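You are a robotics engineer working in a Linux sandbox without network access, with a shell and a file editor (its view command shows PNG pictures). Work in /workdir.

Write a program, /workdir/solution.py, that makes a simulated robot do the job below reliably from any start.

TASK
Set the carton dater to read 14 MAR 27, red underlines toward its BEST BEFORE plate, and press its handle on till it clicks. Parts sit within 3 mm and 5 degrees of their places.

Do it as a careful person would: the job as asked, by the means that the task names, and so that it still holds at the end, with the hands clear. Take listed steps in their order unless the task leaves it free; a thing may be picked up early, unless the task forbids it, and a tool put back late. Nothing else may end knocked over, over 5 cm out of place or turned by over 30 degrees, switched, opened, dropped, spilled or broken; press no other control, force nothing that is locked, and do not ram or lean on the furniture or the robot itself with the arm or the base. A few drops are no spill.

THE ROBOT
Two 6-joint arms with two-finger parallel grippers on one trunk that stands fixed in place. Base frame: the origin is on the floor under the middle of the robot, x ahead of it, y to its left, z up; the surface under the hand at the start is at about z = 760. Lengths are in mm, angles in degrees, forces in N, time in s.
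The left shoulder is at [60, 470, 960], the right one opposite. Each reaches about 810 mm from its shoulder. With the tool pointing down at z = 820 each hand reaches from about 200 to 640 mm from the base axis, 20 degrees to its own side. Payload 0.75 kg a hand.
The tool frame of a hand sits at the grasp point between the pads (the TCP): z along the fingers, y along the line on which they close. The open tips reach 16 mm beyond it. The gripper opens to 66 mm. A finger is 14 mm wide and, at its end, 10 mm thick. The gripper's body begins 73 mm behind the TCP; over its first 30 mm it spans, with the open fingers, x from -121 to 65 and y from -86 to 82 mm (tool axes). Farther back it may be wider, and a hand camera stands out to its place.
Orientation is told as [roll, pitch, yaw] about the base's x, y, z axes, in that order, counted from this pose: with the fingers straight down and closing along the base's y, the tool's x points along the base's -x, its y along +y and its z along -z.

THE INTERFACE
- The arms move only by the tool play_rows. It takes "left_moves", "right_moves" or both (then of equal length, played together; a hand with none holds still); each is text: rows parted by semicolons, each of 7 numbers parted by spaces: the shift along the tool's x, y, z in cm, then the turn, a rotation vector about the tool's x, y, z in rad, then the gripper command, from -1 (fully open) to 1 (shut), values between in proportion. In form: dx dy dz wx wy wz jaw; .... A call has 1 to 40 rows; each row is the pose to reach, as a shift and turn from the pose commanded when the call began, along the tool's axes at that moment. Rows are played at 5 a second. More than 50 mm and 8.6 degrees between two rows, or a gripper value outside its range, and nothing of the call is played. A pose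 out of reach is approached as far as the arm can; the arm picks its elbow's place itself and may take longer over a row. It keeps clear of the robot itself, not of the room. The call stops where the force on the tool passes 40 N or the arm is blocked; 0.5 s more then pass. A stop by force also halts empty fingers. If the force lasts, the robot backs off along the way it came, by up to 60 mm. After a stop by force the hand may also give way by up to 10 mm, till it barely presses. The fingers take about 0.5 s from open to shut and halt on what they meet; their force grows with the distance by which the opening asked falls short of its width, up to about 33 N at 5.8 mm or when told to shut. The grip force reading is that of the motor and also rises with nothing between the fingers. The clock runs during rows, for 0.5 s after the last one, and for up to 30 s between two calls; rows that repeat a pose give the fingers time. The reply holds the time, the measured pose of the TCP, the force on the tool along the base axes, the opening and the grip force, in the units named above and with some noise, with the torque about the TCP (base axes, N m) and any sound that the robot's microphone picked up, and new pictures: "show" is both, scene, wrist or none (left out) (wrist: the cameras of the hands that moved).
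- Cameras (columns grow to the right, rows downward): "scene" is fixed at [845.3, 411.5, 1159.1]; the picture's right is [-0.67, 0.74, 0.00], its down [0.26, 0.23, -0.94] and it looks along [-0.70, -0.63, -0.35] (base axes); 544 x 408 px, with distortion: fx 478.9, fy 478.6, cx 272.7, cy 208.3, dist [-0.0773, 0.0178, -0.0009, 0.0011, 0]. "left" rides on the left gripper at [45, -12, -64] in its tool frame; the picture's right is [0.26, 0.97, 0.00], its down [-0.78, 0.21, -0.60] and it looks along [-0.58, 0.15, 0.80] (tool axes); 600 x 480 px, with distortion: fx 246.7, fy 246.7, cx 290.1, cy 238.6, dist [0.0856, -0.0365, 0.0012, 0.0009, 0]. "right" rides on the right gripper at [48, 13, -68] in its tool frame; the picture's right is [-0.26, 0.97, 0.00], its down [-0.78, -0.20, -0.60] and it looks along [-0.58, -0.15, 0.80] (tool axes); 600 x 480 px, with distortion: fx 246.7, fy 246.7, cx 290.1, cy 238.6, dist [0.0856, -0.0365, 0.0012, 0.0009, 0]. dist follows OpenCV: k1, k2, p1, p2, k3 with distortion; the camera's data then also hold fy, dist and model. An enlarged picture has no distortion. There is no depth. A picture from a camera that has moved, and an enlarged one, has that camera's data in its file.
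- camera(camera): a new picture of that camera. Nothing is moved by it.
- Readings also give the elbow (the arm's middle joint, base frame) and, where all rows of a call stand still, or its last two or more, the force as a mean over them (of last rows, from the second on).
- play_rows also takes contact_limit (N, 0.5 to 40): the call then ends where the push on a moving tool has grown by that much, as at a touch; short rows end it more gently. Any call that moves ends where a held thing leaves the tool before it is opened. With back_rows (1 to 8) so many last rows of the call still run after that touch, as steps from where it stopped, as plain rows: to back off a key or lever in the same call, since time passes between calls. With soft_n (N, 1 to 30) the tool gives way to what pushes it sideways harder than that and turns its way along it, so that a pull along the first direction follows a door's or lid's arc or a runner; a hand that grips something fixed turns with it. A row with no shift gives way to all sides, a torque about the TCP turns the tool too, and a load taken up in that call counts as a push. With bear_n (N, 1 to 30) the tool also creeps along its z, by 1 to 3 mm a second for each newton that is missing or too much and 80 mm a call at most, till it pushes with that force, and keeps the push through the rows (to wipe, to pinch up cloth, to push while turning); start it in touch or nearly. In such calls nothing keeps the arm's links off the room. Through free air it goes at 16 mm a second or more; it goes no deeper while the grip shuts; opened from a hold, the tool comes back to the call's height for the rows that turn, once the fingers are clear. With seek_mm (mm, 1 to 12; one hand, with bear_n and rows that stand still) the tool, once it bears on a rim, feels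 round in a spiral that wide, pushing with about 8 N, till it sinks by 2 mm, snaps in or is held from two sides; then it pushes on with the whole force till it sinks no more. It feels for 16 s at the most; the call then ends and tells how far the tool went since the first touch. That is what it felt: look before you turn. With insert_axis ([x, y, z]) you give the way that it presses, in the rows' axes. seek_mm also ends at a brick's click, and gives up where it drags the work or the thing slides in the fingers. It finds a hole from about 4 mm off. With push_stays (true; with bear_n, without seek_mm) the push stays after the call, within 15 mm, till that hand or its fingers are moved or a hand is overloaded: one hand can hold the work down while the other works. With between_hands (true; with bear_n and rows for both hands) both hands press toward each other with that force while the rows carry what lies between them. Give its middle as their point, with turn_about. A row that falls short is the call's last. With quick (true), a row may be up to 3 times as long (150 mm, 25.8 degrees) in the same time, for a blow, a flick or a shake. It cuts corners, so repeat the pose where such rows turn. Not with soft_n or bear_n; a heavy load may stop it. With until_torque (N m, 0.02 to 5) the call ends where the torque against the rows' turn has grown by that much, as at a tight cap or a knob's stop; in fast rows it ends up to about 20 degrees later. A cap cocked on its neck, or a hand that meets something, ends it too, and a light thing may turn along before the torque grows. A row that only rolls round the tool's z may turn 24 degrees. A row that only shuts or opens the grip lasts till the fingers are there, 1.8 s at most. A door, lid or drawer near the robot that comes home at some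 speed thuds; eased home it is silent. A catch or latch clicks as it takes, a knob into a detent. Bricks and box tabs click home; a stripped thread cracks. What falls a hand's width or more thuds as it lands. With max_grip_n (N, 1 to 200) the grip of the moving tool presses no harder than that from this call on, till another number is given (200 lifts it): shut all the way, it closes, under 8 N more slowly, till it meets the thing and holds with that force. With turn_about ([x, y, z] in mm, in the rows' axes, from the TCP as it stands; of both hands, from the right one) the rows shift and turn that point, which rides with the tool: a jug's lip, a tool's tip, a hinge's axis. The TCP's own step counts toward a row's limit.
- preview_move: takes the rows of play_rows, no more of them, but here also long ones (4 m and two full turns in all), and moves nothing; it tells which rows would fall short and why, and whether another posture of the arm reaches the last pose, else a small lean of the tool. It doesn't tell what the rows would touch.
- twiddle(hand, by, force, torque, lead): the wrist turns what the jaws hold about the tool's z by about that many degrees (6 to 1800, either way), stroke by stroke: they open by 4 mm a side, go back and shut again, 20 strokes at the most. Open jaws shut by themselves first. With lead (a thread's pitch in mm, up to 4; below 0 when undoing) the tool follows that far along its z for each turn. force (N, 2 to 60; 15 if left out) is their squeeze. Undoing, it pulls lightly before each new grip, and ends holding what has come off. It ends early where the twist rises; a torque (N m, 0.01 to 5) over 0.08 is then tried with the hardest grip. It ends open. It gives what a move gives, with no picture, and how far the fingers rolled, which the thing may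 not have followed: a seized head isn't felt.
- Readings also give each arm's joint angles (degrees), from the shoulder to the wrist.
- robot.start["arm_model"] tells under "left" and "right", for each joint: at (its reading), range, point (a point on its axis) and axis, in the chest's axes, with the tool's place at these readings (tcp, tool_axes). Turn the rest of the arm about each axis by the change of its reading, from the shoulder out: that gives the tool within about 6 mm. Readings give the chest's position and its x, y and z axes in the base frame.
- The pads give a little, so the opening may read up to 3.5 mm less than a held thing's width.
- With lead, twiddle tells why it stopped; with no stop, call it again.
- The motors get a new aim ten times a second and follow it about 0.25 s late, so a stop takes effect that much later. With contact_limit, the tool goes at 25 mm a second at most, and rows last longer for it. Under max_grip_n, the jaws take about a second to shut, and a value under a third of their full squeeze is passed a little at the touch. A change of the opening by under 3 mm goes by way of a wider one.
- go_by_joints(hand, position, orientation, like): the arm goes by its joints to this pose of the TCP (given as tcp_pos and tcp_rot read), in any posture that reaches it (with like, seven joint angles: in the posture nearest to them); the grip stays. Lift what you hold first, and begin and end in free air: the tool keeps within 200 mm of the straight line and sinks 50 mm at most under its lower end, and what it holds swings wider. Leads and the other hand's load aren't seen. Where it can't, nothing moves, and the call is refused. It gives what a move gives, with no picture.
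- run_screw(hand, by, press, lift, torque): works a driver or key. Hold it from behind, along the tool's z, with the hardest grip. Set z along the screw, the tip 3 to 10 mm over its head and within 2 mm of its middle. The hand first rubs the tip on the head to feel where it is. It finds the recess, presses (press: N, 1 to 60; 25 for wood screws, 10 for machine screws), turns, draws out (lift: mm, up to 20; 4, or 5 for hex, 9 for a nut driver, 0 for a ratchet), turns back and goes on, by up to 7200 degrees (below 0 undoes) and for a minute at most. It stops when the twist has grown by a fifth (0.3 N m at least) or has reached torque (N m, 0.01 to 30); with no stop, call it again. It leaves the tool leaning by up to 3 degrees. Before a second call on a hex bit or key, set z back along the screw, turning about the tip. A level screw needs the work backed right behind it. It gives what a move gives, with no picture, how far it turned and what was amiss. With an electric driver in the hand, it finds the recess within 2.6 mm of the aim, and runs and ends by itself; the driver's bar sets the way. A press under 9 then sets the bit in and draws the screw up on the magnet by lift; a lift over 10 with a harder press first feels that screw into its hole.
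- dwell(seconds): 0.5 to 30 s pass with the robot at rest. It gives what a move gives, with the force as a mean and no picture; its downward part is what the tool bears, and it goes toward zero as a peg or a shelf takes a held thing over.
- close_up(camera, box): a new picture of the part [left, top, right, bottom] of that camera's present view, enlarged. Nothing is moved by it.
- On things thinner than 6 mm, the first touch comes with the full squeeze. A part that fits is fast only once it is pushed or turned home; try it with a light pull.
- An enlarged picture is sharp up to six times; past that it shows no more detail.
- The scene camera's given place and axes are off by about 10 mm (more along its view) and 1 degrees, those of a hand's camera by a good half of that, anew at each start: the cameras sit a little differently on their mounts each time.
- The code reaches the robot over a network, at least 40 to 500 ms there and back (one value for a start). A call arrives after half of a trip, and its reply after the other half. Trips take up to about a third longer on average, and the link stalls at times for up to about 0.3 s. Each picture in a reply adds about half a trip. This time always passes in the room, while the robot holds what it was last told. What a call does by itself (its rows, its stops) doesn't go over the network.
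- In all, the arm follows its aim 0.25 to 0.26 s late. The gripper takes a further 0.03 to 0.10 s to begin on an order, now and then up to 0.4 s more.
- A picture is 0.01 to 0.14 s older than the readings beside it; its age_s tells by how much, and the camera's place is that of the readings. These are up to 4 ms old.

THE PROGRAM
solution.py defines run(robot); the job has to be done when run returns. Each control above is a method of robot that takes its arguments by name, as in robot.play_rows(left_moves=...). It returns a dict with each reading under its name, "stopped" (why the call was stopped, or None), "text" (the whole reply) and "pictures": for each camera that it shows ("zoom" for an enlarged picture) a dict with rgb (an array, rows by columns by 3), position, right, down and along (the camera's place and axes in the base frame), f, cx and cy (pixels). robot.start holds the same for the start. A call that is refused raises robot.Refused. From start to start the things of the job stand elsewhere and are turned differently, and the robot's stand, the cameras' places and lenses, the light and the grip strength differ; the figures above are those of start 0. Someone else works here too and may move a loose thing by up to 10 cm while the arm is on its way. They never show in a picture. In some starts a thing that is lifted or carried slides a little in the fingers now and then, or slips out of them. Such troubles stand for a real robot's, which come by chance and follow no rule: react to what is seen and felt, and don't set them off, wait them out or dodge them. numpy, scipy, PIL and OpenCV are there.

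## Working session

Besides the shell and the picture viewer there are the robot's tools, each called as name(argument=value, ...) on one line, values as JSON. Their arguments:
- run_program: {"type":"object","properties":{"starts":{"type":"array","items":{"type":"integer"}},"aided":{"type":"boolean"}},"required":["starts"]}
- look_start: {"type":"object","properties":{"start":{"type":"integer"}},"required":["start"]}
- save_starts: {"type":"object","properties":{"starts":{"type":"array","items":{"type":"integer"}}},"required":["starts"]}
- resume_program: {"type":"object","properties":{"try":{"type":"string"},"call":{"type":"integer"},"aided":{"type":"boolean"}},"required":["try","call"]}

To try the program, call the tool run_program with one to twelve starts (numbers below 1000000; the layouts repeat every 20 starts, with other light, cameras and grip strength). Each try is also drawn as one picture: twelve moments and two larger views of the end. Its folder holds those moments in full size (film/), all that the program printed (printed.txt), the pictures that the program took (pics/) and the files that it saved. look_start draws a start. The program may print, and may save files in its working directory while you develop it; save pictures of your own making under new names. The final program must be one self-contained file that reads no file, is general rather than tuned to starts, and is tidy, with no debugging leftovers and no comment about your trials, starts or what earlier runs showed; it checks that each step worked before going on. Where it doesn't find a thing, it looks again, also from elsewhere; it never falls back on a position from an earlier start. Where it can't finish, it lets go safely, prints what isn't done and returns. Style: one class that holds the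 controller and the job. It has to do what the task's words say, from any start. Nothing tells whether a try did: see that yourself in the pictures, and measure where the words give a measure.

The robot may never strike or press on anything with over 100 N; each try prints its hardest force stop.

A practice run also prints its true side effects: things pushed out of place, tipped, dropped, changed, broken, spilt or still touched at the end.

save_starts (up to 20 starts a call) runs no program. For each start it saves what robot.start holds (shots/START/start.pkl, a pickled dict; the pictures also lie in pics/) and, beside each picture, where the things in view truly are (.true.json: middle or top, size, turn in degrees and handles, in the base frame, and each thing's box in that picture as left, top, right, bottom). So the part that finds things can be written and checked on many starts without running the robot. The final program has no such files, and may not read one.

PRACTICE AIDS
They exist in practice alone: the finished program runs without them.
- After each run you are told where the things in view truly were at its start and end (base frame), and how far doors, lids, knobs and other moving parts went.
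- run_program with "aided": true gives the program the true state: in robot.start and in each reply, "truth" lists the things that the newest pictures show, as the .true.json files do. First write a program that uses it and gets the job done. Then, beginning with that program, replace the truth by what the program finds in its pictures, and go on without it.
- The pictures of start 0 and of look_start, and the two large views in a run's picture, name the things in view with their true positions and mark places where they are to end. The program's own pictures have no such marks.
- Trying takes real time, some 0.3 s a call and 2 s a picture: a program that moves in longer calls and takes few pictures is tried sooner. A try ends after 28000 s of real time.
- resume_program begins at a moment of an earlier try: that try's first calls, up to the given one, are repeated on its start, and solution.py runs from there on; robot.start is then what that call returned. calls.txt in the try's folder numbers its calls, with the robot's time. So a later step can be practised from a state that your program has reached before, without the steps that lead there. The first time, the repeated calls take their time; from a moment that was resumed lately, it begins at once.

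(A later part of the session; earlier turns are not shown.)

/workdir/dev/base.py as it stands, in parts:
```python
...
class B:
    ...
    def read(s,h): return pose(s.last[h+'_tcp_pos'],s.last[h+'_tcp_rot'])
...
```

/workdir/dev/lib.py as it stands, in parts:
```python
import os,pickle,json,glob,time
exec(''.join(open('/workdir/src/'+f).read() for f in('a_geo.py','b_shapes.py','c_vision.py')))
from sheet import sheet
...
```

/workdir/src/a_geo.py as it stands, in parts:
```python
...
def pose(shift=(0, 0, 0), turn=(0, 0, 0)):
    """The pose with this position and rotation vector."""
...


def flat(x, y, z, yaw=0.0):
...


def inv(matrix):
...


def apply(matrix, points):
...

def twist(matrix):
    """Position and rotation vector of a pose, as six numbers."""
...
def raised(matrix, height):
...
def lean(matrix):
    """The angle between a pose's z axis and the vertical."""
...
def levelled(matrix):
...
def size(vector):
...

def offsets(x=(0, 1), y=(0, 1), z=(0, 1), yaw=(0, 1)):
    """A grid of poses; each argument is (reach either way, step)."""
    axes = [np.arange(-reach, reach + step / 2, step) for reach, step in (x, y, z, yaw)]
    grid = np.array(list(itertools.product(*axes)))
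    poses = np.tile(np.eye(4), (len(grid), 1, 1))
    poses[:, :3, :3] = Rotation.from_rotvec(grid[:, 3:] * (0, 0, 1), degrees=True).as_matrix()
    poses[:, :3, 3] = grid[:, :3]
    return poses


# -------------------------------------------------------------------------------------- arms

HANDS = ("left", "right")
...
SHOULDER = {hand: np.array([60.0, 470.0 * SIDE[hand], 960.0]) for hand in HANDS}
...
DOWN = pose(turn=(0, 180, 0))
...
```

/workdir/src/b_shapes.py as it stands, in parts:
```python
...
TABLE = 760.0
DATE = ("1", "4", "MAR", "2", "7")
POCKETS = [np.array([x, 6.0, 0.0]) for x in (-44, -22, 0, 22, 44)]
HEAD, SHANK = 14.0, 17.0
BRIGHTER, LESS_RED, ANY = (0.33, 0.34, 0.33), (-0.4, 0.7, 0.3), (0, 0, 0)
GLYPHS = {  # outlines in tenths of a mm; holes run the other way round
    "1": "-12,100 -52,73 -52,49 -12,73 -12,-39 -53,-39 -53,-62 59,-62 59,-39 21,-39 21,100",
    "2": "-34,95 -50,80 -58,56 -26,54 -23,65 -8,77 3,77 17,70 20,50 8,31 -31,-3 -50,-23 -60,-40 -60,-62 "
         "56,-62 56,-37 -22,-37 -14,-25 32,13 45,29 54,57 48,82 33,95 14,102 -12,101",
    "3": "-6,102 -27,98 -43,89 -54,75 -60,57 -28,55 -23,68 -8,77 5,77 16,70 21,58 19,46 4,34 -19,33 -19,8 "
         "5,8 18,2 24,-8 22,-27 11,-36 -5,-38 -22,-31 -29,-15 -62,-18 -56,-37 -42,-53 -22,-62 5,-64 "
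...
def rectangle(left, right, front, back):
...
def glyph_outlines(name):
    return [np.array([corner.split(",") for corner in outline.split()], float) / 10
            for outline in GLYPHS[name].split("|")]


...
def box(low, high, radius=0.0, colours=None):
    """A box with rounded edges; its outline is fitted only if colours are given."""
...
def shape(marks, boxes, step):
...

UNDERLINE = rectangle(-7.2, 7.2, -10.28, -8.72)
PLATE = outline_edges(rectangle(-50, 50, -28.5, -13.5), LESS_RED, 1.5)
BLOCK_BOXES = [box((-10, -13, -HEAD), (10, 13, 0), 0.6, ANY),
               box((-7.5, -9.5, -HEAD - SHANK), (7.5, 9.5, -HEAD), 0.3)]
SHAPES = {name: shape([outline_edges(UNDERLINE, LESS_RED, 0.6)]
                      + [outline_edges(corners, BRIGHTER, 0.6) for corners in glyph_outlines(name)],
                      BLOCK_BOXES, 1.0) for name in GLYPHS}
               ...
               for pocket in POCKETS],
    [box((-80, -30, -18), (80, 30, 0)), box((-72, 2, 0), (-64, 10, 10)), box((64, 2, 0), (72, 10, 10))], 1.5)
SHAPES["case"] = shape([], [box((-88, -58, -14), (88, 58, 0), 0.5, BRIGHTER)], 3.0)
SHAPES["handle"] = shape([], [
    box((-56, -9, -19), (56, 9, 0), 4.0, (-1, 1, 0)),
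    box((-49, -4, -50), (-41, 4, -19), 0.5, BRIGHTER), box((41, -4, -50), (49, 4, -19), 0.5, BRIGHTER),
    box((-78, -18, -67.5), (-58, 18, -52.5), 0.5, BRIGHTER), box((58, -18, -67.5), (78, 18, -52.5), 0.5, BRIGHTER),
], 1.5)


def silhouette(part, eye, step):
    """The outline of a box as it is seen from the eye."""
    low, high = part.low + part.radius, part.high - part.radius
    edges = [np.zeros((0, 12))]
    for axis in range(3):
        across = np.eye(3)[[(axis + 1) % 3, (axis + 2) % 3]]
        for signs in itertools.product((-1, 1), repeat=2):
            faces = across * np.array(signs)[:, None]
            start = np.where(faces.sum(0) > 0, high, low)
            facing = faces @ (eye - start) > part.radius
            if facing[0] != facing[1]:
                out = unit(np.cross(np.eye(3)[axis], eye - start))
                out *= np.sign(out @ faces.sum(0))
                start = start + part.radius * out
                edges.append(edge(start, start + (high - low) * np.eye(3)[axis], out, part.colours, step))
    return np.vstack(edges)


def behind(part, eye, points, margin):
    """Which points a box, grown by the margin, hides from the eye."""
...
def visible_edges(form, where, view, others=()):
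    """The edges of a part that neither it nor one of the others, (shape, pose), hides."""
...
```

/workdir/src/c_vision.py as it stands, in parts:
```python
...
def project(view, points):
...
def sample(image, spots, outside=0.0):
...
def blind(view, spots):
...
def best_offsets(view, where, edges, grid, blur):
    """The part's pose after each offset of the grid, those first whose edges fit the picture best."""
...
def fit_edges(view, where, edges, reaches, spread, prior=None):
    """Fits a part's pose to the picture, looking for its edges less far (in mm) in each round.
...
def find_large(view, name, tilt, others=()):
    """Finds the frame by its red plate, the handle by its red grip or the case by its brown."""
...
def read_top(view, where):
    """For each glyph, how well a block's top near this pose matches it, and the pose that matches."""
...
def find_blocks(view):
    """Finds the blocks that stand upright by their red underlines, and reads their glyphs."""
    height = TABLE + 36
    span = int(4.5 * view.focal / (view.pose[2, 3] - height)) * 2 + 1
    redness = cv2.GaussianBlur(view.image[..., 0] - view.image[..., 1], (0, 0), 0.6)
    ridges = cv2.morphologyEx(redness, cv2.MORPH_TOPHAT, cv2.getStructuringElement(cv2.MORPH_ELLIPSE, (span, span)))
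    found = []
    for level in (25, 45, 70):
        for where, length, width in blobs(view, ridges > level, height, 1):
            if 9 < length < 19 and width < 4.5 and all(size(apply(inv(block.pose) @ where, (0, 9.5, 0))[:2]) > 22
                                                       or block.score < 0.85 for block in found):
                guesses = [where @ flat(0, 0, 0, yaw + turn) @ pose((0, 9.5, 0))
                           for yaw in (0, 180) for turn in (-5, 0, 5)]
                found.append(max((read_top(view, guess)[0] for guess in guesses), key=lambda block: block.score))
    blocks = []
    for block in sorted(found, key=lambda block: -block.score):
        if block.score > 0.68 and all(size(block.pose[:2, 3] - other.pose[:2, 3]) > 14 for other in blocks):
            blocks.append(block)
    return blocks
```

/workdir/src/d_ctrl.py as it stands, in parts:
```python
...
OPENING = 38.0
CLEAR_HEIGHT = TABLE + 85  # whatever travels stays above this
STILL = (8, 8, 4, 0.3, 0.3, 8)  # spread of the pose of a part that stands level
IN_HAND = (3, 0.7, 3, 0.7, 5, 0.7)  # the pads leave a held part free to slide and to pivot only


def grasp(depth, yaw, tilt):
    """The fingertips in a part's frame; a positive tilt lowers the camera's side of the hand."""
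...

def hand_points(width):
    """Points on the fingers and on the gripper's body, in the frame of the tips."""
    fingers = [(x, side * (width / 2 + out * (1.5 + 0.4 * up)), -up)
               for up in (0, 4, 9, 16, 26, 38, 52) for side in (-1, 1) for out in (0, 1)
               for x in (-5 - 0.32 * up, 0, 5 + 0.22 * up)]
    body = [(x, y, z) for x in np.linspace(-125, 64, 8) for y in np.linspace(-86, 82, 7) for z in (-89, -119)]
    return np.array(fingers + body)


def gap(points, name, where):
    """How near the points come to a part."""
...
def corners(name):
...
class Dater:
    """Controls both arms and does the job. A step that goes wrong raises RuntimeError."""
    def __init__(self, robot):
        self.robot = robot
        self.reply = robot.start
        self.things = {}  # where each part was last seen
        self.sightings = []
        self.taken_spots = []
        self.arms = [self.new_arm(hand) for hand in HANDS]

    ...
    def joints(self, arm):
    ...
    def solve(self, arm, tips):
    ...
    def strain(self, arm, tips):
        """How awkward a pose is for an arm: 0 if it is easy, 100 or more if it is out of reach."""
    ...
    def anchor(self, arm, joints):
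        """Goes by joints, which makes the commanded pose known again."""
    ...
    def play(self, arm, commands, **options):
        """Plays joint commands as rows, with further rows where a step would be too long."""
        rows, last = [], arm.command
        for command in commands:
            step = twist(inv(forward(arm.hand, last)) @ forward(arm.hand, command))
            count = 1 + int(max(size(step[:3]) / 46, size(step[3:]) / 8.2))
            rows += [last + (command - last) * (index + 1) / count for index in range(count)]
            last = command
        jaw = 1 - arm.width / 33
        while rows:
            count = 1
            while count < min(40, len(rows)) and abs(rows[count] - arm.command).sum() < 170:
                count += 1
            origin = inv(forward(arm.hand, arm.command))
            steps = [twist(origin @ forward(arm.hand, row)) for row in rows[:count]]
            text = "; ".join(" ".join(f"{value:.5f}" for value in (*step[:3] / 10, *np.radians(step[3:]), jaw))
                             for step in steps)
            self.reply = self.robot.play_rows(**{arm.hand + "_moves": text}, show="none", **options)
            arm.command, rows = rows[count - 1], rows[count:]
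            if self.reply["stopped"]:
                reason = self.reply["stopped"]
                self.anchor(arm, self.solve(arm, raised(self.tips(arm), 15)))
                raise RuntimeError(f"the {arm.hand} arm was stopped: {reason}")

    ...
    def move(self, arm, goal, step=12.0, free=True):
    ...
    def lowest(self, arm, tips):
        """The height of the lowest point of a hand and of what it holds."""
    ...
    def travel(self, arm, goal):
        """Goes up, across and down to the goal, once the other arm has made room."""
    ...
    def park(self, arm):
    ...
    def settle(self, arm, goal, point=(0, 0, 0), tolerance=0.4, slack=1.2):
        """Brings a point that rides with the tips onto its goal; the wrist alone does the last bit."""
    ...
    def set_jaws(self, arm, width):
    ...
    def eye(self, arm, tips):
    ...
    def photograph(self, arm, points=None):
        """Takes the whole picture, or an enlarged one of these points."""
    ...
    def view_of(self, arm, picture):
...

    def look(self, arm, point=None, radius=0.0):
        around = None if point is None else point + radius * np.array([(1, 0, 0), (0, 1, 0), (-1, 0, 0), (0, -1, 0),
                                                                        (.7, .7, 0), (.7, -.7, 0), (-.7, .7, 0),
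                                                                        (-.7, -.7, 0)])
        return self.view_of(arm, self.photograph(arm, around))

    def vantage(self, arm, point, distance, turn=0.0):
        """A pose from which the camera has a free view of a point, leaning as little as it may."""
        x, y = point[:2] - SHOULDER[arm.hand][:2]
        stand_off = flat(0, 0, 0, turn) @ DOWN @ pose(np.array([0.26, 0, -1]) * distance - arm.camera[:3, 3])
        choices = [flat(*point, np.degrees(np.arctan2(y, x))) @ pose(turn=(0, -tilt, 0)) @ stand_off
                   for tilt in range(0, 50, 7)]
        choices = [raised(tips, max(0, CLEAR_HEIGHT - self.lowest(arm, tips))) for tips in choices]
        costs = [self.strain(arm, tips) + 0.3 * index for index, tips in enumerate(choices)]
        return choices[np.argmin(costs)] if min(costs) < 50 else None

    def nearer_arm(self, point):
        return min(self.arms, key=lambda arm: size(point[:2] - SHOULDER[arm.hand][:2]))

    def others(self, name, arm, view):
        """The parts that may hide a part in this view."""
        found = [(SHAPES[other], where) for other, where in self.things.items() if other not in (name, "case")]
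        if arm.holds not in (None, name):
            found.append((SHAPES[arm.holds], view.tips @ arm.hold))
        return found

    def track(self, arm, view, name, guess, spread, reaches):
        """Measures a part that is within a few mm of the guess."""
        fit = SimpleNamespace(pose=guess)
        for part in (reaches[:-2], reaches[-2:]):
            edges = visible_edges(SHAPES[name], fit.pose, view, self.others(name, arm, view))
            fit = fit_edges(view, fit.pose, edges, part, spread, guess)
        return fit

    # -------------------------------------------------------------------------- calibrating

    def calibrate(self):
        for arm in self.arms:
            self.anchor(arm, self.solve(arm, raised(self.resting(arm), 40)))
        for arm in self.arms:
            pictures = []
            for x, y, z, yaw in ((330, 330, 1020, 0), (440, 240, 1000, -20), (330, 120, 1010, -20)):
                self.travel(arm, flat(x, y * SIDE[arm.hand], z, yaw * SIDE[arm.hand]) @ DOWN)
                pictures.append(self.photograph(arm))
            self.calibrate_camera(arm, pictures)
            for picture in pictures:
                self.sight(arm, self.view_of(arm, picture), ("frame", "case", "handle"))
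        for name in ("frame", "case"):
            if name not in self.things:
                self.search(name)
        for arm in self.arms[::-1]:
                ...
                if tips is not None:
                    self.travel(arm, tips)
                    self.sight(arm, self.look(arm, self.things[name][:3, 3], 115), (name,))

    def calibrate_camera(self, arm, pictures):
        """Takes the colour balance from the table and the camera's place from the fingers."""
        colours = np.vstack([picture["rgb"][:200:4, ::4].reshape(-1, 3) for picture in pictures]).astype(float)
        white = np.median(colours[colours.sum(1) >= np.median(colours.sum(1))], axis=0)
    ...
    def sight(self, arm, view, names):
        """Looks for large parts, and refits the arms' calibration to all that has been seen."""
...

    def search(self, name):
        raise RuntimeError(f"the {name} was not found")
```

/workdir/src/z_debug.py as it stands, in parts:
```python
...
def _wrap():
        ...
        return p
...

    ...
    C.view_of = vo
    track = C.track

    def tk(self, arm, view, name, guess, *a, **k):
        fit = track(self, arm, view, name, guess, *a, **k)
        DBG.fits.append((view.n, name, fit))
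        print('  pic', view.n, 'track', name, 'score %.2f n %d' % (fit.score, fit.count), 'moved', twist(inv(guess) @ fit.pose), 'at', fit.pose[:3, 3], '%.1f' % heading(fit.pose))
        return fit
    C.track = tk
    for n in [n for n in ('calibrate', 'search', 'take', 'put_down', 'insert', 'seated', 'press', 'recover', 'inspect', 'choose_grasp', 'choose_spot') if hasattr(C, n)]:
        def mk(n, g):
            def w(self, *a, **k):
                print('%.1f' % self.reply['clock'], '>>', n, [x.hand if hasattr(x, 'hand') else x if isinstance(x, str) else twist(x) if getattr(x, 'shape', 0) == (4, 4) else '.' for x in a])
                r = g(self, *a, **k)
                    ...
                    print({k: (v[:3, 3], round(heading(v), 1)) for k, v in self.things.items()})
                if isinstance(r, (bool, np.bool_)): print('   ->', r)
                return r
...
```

View /workdir/dev/a.png

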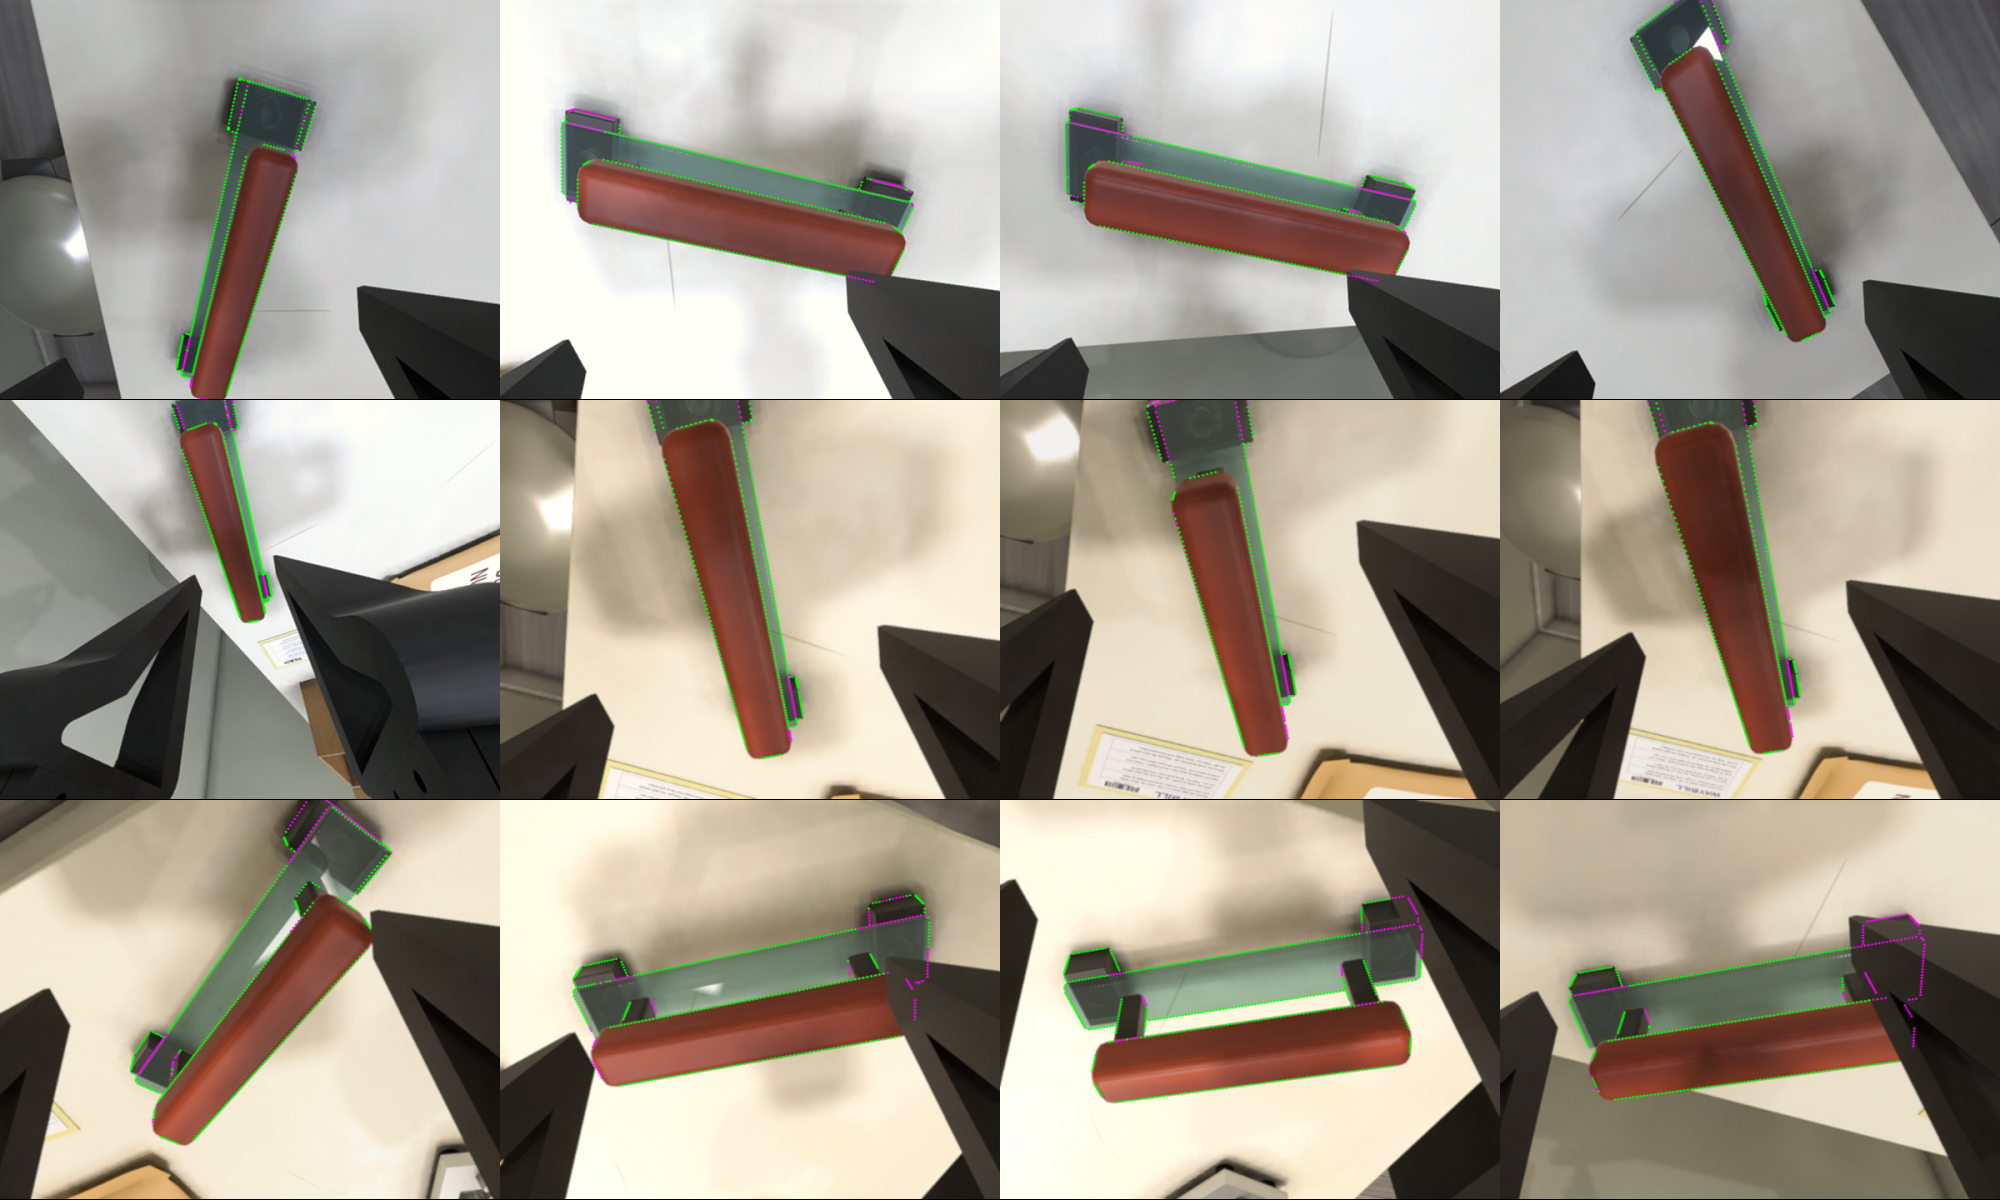

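```bash
cd /workdir/src; python - <<'E'
import re
s=open('b_shapes.py').read()
s=s.replace('''HEAD, SHANK = 14.0, 17.0
''','''HEAD, SHANK, PEG = 14.0, 17.0, 10.0
''')
s=s.replace('''float) / 10
''','''float) * 0.0985
''')
s=s.replace('''UNDERLINE = rectangle(-7.2, 7.2, -10.28, -8.72)''','''UNDERLINE = rectangle(-7.1, 7.1, -10.13, -8.59)''')
s=s.replace('''BLOCK_BOXES = [box((-10, -13, -HEAD), (10, 13, 0), 0.6, ANY),
               box((-7.5, -9.5, -HEAD - SHANK), (7.5, 9.5, -HEAD), 0.3)]''','''BLOCK_BOXES = [box((-10, -13, -13.45), (10, 13, 0), 1.4, ANY),
               box((-8.1, -10.05, -28.6), (8.1, 10.05, -10), 1.5, ANY),
               box((-6, -8, -HEAD - SHANK), (6, 8, -28))]''')
s=s.replace('''box((-72, 2, 0), (-64, 10, 10)), box((64, 2, 0), (72, 10, 10))], 1.5)''','''box((-72, 2, 0), (-64, 10, PEG)), box((64, 2, 0), (72, 10, PEG))], 1.5)''')
i=s.index('SHAPES["handle"]');j=s.index('def silhouette')
s=s[:i]+'''SHAPES["handle"] = shape([], [
    box((-60, -9.85, -19.2), (60, 9.85, 0), 4.5, (-1, 1, 0)),
    box((-53.7, -4.8, -47), (-44.4, 4.8, -19), 0.5, BRIGHTER), box((44.4, -4.8, -47), (53.7, 4.8, -19), 0.5, BRIGHTER),
    box((-78, -14, -52.1), (78, 14, -46.8), 0.3, (1, -0.5, 0)),
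    box((-78, -18, -67.1), (-58.2, 18, -52.5), 0.5, BRIGHTER), box((58.2, -18, -67.1), (78, 18, -52.5), 0.5, BRIGHTER),
], 1.5)


'''+s[j:]
open('b_shapes.py','w').write(s)

s=open('a_geo.py').read()
i=s.index('def offsets');j=s.index('# -------------------------------------------------------------------------------------- arms')
s=s[:i]+'''def offsets(x=(0, 1), y=(0, 1), z=(0, 1), turn=(0, 1), axis=(0, 0, 1)):
    """A grid of poses; shifts and the turn about the axis are given as (reach either way, step)."""
    axes = [np.arange(-reach, reach + step / 2, step) for reach, step in (x, y, z, turn)]
    grid = np.array(list(itertools.product(*axes)))
    poses = np.tile(np.eye(4), (len(grid), 1, 1))
    poses[:, :3, :3] = Rotation.from_rotvec(grid[:, 3:] * axis, degrees=True).as_matrix()
    poses[:, :3, 3] = grid[:, :3]
    return poses


'''+s[j:]
open('a_geo.py','w').write(s)
s=open('c_vision.py').read()
s=s.replace('block.score > 0.68','block.score > 0.8')
open('c_vision.py','w').write(s)

s=open('d_ctrl.py').read()
s=s.replace('''STILL = (8, 8, 4, 0.3, 0.3, 8)  # spread of the pose of a part that stands level
IN_HAND = (3, 0.7, 3, 0.7, 5, 0.7)  # the pads leave a held part free to slide and to pivot only
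''','''RELAY = 10.0  # the cost of putting a part down and taking it again
STILL = (8, 8, 4, 0.3, 0.3, 8)  # spread of the pose of a part that stands level
IN_HAND = np.array([(4, 0.7, 4), (0.7, 8, 0.7)])  # the pads leave a part free to slide and to pivot only
NEARBY = offsets((7, 1), (7, 1), (9, 4.5), (6, 3))
CLOSE_BY = offsets((3, 0.6), (3, 0.6), (2, 2), (1.5, 1.5))
SLID = offsets((9, 1), z=(9, 1), turn=(24, 3), axis=(0, 1, 0))
''')
s=s.replace('''def hand_points(width):''','''def grips(name):
    """The ways of holding a part, each with what speaks against it."""
    if name == "handle":
        return [(grasp(14, yaw, tilt), 0) for yaw in (0, 180) for tilt in (0, 15, 30, -15)]
    return [(grasp(depth, yaw, tilt), (depth < 10) + 4 * (yaw % 180 > 0))
            for depth in (10, 7) for yaw in (0, 90, 180, 270) for tilt in (0, 15, 30, -15)]


def breadth(name, grip):
    """How wide a part is between the fingers."""
    held = SHAPES[name].boxes[0]
    return abs(grip[:3, 1]) @ (held.high - held.low)


def hand_points(width):''')
s=s.replace('''        self.things = {}  # where each part was last seen
        self.sightings = []
        self.taken_spots = []
''','''        self.things = {}  # the poses of the loose parts that are known
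        self.traces = {}  # where the parts that are lost were last
        self.fitted = []
        self.clicked = False
        self.sightings = []
        self.taken_spots = []
''')
s=s.replace('''                reason = self.reply["stopped"]
                self.anchor(arm, self.solve(arm, raised(self.tips(arm), 15)))
                raise RuntimeError(f"the {arm.hand} arm was stopped: {reason}")''','''                arm.command = self.joints(arm)
                raise RuntimeError(f"the {arm.hand} arm was {self.reply['stopped']}")''')
s=s.replace('''            arm.command, rows = rows[count - 1], rows[count:]
''','''            arm.command, rows = rows[count - 1], rows[count:]
            self.clicked |= arm.holds in (None, "handle") and "click" in self.reply["text"]
''')
i=s.index('    def others(');j=s.index('    # -------------------------------------------------------------------------- calibrating')
s=s[:i]+'''    def places(self, name):
        """Where a part belongs; the handle fits either way round."""
        if name == "handle":
            return [self.things["frame"] @ flat(0, 6, SHAPES[name].height, yaw) for yaw in (0, 180)]
        return [self.things["frame"] @ pose(POCKETS[DATE.index(name)] + (0, 0, HEAD))]

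    def known(self, but=None):
        """The names and poses of the parts that stand about or are fitted."""
        fitted = [(name, self.places(name)[0]) for name in self.fitted if "frame" in self.things]
        return [(name, where) for name, where in [*self.things.items(), *fitted] if name != but]

    def others(self, name, arm, view):
        """The parts that may hide a part in this view."""
        found = [(SHAPES[other], where) for other, where in self.known(name)]
        if arm.holds not in (None, name):
            found.append((SHAPES[arm.holds], view.tips @ arm.hold))
        return found

    def track(self, arm, view, name, guess, grid, spread=STILL):
        """Measures a part that is within a grid of offsets from the guess."""
        form, others = SHAPES[name], self.others(name, arm, view)
        edges = visible_edges(form, guess, view, others)
        edges = edges[~blind(view, project(view, apply(guess, edges[:, :3])))] if len(edges) else edges
        starts = [guess, *best_offsets(view, guess, edges, grid, 0.7)[:7:3]] if len(edges) > 20 else [guess]
        fits = []
        for start in starts:
            fit = SimpleNamespace(pose=start)
            for reaches in ((2, 1.2), (0.7, 0.4, 0.4)):
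                fit = fit_edges(view, fit.pose, visible_edges(form, fit.pose, view, others), reaches, spread, guess)
            fits.append(fit)
        return max(fits, key=lambda fit: fit.count)

    def lose(self, name):
        self.traces[name] = self.things.pop(name)[:3, 3]
        raise RuntimeError(f"part {name} is not where it was expected")

    def observe(self, arm, view, name, grid):
        """Measures a standing part anew, and forgets it if it is gone."""
        fit = self.track(arm, view, name, self.things[name], grid)
        if fit.score < 0.65 or (name in GLYPHS and read_top(view, fit.pose)[0].name != name):
            self.lose(name)
        self.things[name] = levelled(fit.pose)

    def check_hold(self, arm, view):
        """Measures how the held part sits between the fingers."""
        spread = np.sqrt(IN_HAND**2 @ arm.hold[:3, :3] ** 2).ravel()
        fit = self.track(arm, view, arm.holds, view.tips @ arm.hold, inv(arm.hold) @ SLID @ arm.hold, spread)
        if fit.score < 0.55:
            raise RuntimeError(f"part {arm.holds} is not seen between the fingers")
        arm.hold = inv(view.tips) @ fit.pose

    def is_free(self, arm, view, points):
        """Whether the bare table shows at these points, as far as the hand lets them be seen."""
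        for form, where in self.others(None, arm, view)[-1:]:
            for part in form.boxes:
                points = points[~behind(part, apply(inv(where), view.pose[:3, 3]), apply(inv(where), points), 3)]
        spots = project(view, points)
        colours = sample(view.image, spots[None])[0][~blind(view, spots)]
        table = np.median(view.image[view.mask == 0], axis=0).mean()
        return np.sum((np.ptp(colours, axis=1) > 0.25 * colours.max(1)) | (colours.max(1) < 0.35 * table)) < 8

    def scan(self, arm, view):
        """Notes every loose part that this view shows."""
        busy = self.fitted + [other.holds for other in self.arms]
        for name in ("frame", "case", "handle"):
            fit = None if name in busy else find_large(view, name, 0.5, self.others(name, arm, view))
            if fit is not None:
                self.things[name] = levelled(fit.pose)
        for block in find_blocks(view):
            if block.name not in busy:
                self.things[block.name] = levelled(self.track(arm, view, block.name, block.pose, NEARBY).pose)

    def search(self, name):
        """Looks where a part was last, then ever farther from there and from changing sides."""
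        trace = self.traces.get(name, np.array([380.0, 0.0, TABLE]))[:2]
        spots = [trace, trace] + sorted((np.array([x, y]) for x in (310, 430) for y in range(-480, 481, 120)),
                                        key=lambda spot: size(spot - trace))
        for spot, turn in zip(spots, itertools.cycle((0, 70, 0, -70))):
            point = np.r_[spot, TABLE + 25]
            for arm in sorted(self.arms, key=lambda arm: (arm.holds is not None, size(point - SHOULDER[arm.hand]))):
                tips = self.vantage(arm, point, 270, turn)
                if tips is not None:
                    self.travel(arm, tips)
                    self.set_jaws(arm, 0.0 if arm.holds else 66.0)
                    self.scan(arm, self.look(arm, point, 140))
                    break
            if name in self.things:
                return
        raise RuntimeError(f"part {name} was not found")

'''+s[j:]
s=s.replace('''    def nearer_arm(self, point):
        return min(self.arms, key=lambda arm: size(point[:2] - SHOULDER[arm.hand][:2]))

''','')
i=s.index('    def search(self, name):\n        raise')
s=s[:i]
s=s.replace('''                    self.sight(arm, self.look(arm, self.things[name][:3, 3], 115), (name,))
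''','''                    self.sight(arm, self.look(arm, self.things[name][:3, 3], 115), (name,))
        self.traces = dict.fromkeys(DATE, self.things["case"][:3, 3])
        if "handle" in self.things:
            self.traces["handle"] = self.things.pop("handle")[:3, 3]
''')
open('d_ctrl.py','w').write(s)
E
cat > e_job.py <<'E'
    # ---------------------------------------------------------------------------- planning

    def cost(self, arm, name, where, grip):
        """How bad it is to take or leave a part here with this grip: 100 or more if it will not do."""
        tips = where @ grip
        cost = (lean(tips @ DOWN) / 18) ** 2
        if cost > 10:
            return 200.0
        cost += max(self.strain(arm, tips), self.strain(arm, raised(tips, 50)))
        if cost < 100:
            points = apply(tips, np.r_[hand_points(breadth(name, grip)), hand_points(OPENING)])
            room = min([points[:, 2].min() - TABLE] + [gap(points, *other) for other in self.known(name)])
            cost += 100 * (room < 0.5) + max(0, 3.5 - room) ** 2
        return cost

    def fitting_cost(self, arm, name, grip):
        return min(self.cost(arm, name, place, grip) for place in self.places(name))

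    def ways(self, name):
        """Every way of holding a part, with the cost of getting it from there into its place."""
        ways = [SimpleNamespace(arm=arm, grip=grip, drawback=drawback, cost=self.fitting_cost(arm, name, grip))
                for arm in self.arms for grip, drawback in grips(name)]
        limit = min(way.cost + way.drawback for way in ways) + RELAY
        if limit > 100:
            raise RuntimeError(f"neither hand reaches the place of part {name}")
        for way in ways:
            way.direct = way.cost < limit
            way.cost = min(way.cost, limit) + way.drawback
        return ways, limit

    def best_way(self, name, where, ways):
        """The cheapest way of taking a part that stands here, and its whole cost."""
        best, least = None, 100.0
        for way in sorted(ways, key=lambda way: way.cost):
            if way.cost < least:
                cost = way.cost + self.cost(way.arm, name, where, way.grip)
                best, least = (way, cost) if cost < least else (best, least)
        return best, least

    def choose_spot(self, arm):
        """A free place on the table from which the held part can be taken on to the frame."""
        name = arm.holds
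        ways = [way for way in self.ways(name)[0] if way.direct]

        def crowding(points):
            room = min([gap(points, *other) for other in self.known()]
                       + [size(points[:, :2] - spot).min() - 20 for spot in self.taken_spots])
            return 100 * (room < 20 or points[:, 0].min() < 265) + (max(0, 55 - room) / 12) ** 2

        spots = [flat(x, y, TABLE + SHAPES[name].height) for x in range(285, 446, 20) for y in range(-240, 241, 20)]
        spots.sort(key=lambda spot: crowding(spot[None, :3, 3] - (0, 0, 20))
                   + sum(max(0, size(spot[:3, 3] - SHOULDER[hand]) - 500) / 25 for hand in HANDS))
        best, least = None, 100.0
        for where in (spot @ flat(0, 0, 0, yaw) for spot in spots[:14] for yaw in range(0, 360, 30)):
            cost = crowding(apply(where, corners(name))) + self.cost(arm, name, where, inv(arm.hold))
            if cost < least:
                cost += self.best_way(name, where, ways)[1]
                best, least = (where, cost) if cost < least else (best, least)
        if best is None:
            raise RuntimeError(f"there is no free place for part {name}")
        return best

    def order(self):
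        """The blocks in an order that leaves the camera a free view of each pocket."""
        way = min(self.ways("MAR")[0], key=lambda way: way.cost)
        return DATE if way.grip[0, 0] > 0 else DATE[::-1]

    # ---------------------------------------------------------------------------- handling

    def look_at(self, arm, name, where, margin):
        points = apply(where, corners(name))
        return self.view_of(arm, self.photograph(arm, np.vstack([points + shift for shift in margin * RING])))

    def grips_part(self, arm):
        return abs(self.reply[arm.hand + "_grip_width"] + 1 - breadth(arm.holds, inv(arm.hold))) < 3

    def take(self, arm, name, grip):
        self.set_jaws(arm, OPENING)
        for height, grid, margin in ((45, NEARBY, 14), (17, NEARBY, 8)):
            self.travel(arm, raised(self.things[name] @ grip, height))
            self.observe(arm, self.look_at(arm, name, self.things[name], margin), name, grid)
        goal = self.things[name] @ grip
        self.settle(arm, raised(goal, 17), tolerance=1.0, slack=3.0)
        self.move(arm, goal)
        self.settle(arm, goal, tolerance=0.7)
        arm.holds, arm.hold = name, inv(self.tips(arm)) @ self.things.pop(name)
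        self.set_jaws(arm, 0.0)
        if not self.grips_part(arm):
            raise RuntimeError(f"the fingers did not close on part {name}")
        self.move(arm, raised(self.tips(arm), 30), step=8.0, free=False)
        self.check_hold(arm, self.look_at(arm, name, self.tips(arm) @ arm.hold, 8))

    def lower(self, arm, where, overshoot):
        """Lowers the held part to a pose, and tells how far above it the part stays."""
        for _ in range(3):
            self.move(arm, raised(where, -overshoot) @ inv(arm.hold), step=4.0, free=False)
            short = (self.tips(arm) @ arm.hold)[2, 3] - where[2, 3]
            if short < 1.2:
                break
        return short

    def release(self, arm):
        """Opens the fingers, lifts the hand off, and notes where the part should now stand."""
        name, arm.holds = arm.holds, None
        self.things[name] = levelled(self.tips(arm) @ arm.hold)
        self.set_jaws(arm, OPENING)
        self.move(arm, raised(self.tips(arm), 32))

    def put_down(self, arm):
        name, where = arm.holds, self.choose_spot(arm)
        self.travel(arm, raised(where, CLEAR_HEIGHT - TABLE) @ inv(arm.hold))
        ground = apply(where, offsets((84 if name == "handle" else 33, 3), (33, 3))[:, :3, 3]) * (1, 1, 0) + (0, 0, TABLE)
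        view = self.view_of(arm, self.photograph(arm, np.r_[ground, apply(self.tips(arm) @ arm.hold, corners(name))]))
        self.check_hold(arm, view)
        if not self.is_free(arm, view, ground):
            self.taken_spots.append(where[:2, 3])
            raise RuntimeError("the place on the table is taken")
        self.move(arm, raised(where, 10) @ inv(arm.hold), step=20.0)
        if self.lower(arm, where, 4.0) > 5:
            self.taken_spots.append(where[:2, 3])
            raise RuntimeError(f"part {name} did not come down on the table")
        self.release(arm)

    def look_at_frame(self, arm, name):
        """An enlarged view of a part's place, of the part, and of the frame around it."""
        place = self.places(name)[0]
        around = [(x, y, -HEAD) for x in (-42, 42) for y in (-36, 14)]
        if name == "handle":
            return self.look_at(arm, "frame", self.things["frame"], 15)
        points = apply(place, np.r_[around, corners(name)])
        if arm.holds:
            points = np.r_[points, apply(self.tips(arm) @ arm.hold, corners(name))]
        return self.view_of(arm, self.photograph(arm, points))

    def insert(self, arm):
        name = arm.holds
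        entry = PEG if name == "handle" else SHANK
        foot = (0, 0, -SHAPES[name].height)
        index = np.argmin([self.cost(arm, name, place, inv(arm.hold)) for place in self.places(name)])

        def above(height):
            return raised(self.places(name)[index], height)

        for height, grid in ((24, NEARBY), (6, CLOSE_BY)):
            self.travel(arm, above(entry + height) @ inv(arm.hold))
            view = self.look_at_frame(arm, name)
            self.check_hold(arm, view)
            self.observe(arm, view, "frame", grid)
        self.settle(arm, above(entry + 4) @ inv(arm.hold), apply(arm.hold, foot), slack=2.0)
        if self.lower(arm, above(entry - 6), 2.0) > 4:
            raise RuntimeError(f"part {name} caught on the rim")
        self.lower(arm, above(0), 3.0)
        if name == "handle":
            self.press(arm, above(0) @ inv(arm.hold))
        self.release(arm)
        self.inspect(arm, name)

    def press(self, arm, goal):
        """Pushes down ever harder till the handle clicks."""
        self.clicked = False
        for depth in (8, 14, 20, 26, 32):
            self.move(arm, raised(goal, -depth), step=5.0, free=False)
            if self.clicked:
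                break
        self.move(arm, self.tips(arm), free=False)

    def inspect(self, arm, name):
        """Checks that a part sits in its place, and if so counts it as fitted."""
        view = self.look_at_frame(arm, name)
        fit = self.track(arm, view, name, self.things[name], NEARBY, (8, 8, 8, 2, 2, 8))
        if fit.score < 0.65:
            self.lose(name)
        self.things[name] = fit.pose
        self.observe(arm, view, "frame", CLOSE_BY)
        error = min((twist(inv(place) @ fit.pose) for place in self.places(name)), key=size)
        print("   error", error)
        if size(error[:3]) > 2.2 or size(error[3:]) > 4:
            raise RuntimeError(f"part {name} does not sit in its place")
        del self.things[name]
        self.fitted.append(name)

    def recover(self):
        """After a mishap: lets go of what is not properly held, and lifts the hands clear."""
        for arm in self.arms:
            if arm.holds and not self.grips_part(arm):
                self.traces[arm.holds], arm.holds = self.tips(arm)[:3, 3], None
                self.set_jaws(arm, OPENING)
            rise = CLEAR_HEIGHT - self.lowest(arm, self.tips(arm))
            if rise > 5:
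                self.move(arm, raised(self.tips(arm), rise), free=False)

    def advance(self, name):
        """Takes the next step toward getting a part into its place."""
        holder = next((arm for arm in self.arms if arm.holds == name), None)
        if "frame" not in self.things:
            self.search("frame")
        elif holder and self.fitting_cost(holder, name, inv(holder.hold)) < self.ways(name)[1] + 3:
            self.insert(holder)
        elif holder:
            self.put_down(holder)
        elif name not in self.things:
            self.search(name)
        else:
            way = self.best_way(name, self.things[name], self.ways(name)[0])[0]
            if way is None:
                raise RuntimeError(f"part {name} cannot be taken where it is")
            self.take(way.arm, name, way.grip)

    def install(self, name):
        mishaps = 0
        while name not in self.fitted:
            try:
                self.advance(name)
            except RuntimeError as mishap:
                print(f"Trouble: {mishap}")
                mishaps += 1
                if mishaps > 3:
                    raise
                self.recover()

    def run(self):
        try:
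            self.calibrate()
            for name in ("handle", "MAR"):
                self.search(name)
            for name in self.order() + ("handle",):
                self.install(name)
            print("The dater reads 14 MAR 27 and its handle is on.")
        except RuntimeError as failure:
            missing = [name for name in DATE + ("handle",) if name not in self.fitted]
            print(f"Not done: {', '.join(missing)} not fitted, because {failure}.")
        for arm in self.arms:
            self.park(arm)


def run(robot):
    Dater(robot).run()
E
python - <<'E'
s=open('/workdir/src/d_ctrl.py').read()
i=s.index('        around = None if point is None');j=s.index('    def vantage')
s=s[:i]+'''        return self.view_of(arm, self.photograph(arm, point + radius * RING))

'''+s[j:]
s=s.replace('def look(self, arm, point=None, radius=0.0):','def look(self, arm, point, radius):')
s=s.replace('''NEARBY = ''','''RING = np.array([flat(0, 0, 0, yaw)[:3, 0] for yaw in range(0, 360, 45)])
NEARBY = ''')
open('/workdir/src/d_ctrl.py','w').write(s)
s=open('/workdir/src/z_debug.py').read()
s=s.replace("'choose_grasp', 'choose_spot')","'choose_spot', 'release', 'lower')")
s=s.replace("if isinstance(r, (bool, np.bool_)): print('   ->', r)","if isinstance(r, (bool, np.bool_, float)): print('   ->', r)")
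s=s.replace("    track = C.track\n","""    track = C.track
    play = C.play

    def pl(self, arm, commands, **k):
        try:
            play(self, arm, commands, **k)
        finally:
            odd = [l for l in self.reply['text'].split('\\n') if not l.startswith(('left_', 'right_', 'chest', 'clock', 'left joints allow', 'right joints allow'))]
            if odd: print('   TEXT', odd, [k for k in self.reply if not k.startswith(('left', 'right', 'chest'))])
    C.play = pl
""")
open('/workdir/src/z_debug.py','w').write(s)
E
cat > build.sh <<'E'
#!/bin/sh
cd /workdir/src; cat a_geo.py b_shapes.py c_vision.py d_ctrl.py e_job.py $1 > ../solution.py; python -m py_compile ../solution.py && wc -l ../solution.py
E
chmod +x build.sh; ./build.sh z_debug.py; tail -5 d_ctrl.py; grep -n "def search" -A3 d_ctrl.py
```

```text
1207 ../solution.py
                                + [np.r_[self.things[name][:2, 3], heading(self.things[name])] for name in names])
        for loss in ("soft_l1", "cauchy"):
            values = least_squares(misses, values, loss=loss, f_scale=2.0, x_scale="jac", max_nfev=20).x
        misses(values)

338:    def search(self, name):
339-        """Looks where a part was last, then ever farther from there and from changing sides."""
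340-        trace = self.traces.get(name, np.array([380.0, 0.0, TABLE]))[:2]
341-        spots = [trace, trace] + sorted((np.array([x, y]) for x in (310, 430) for y in range(-480, 481, 120)),
```

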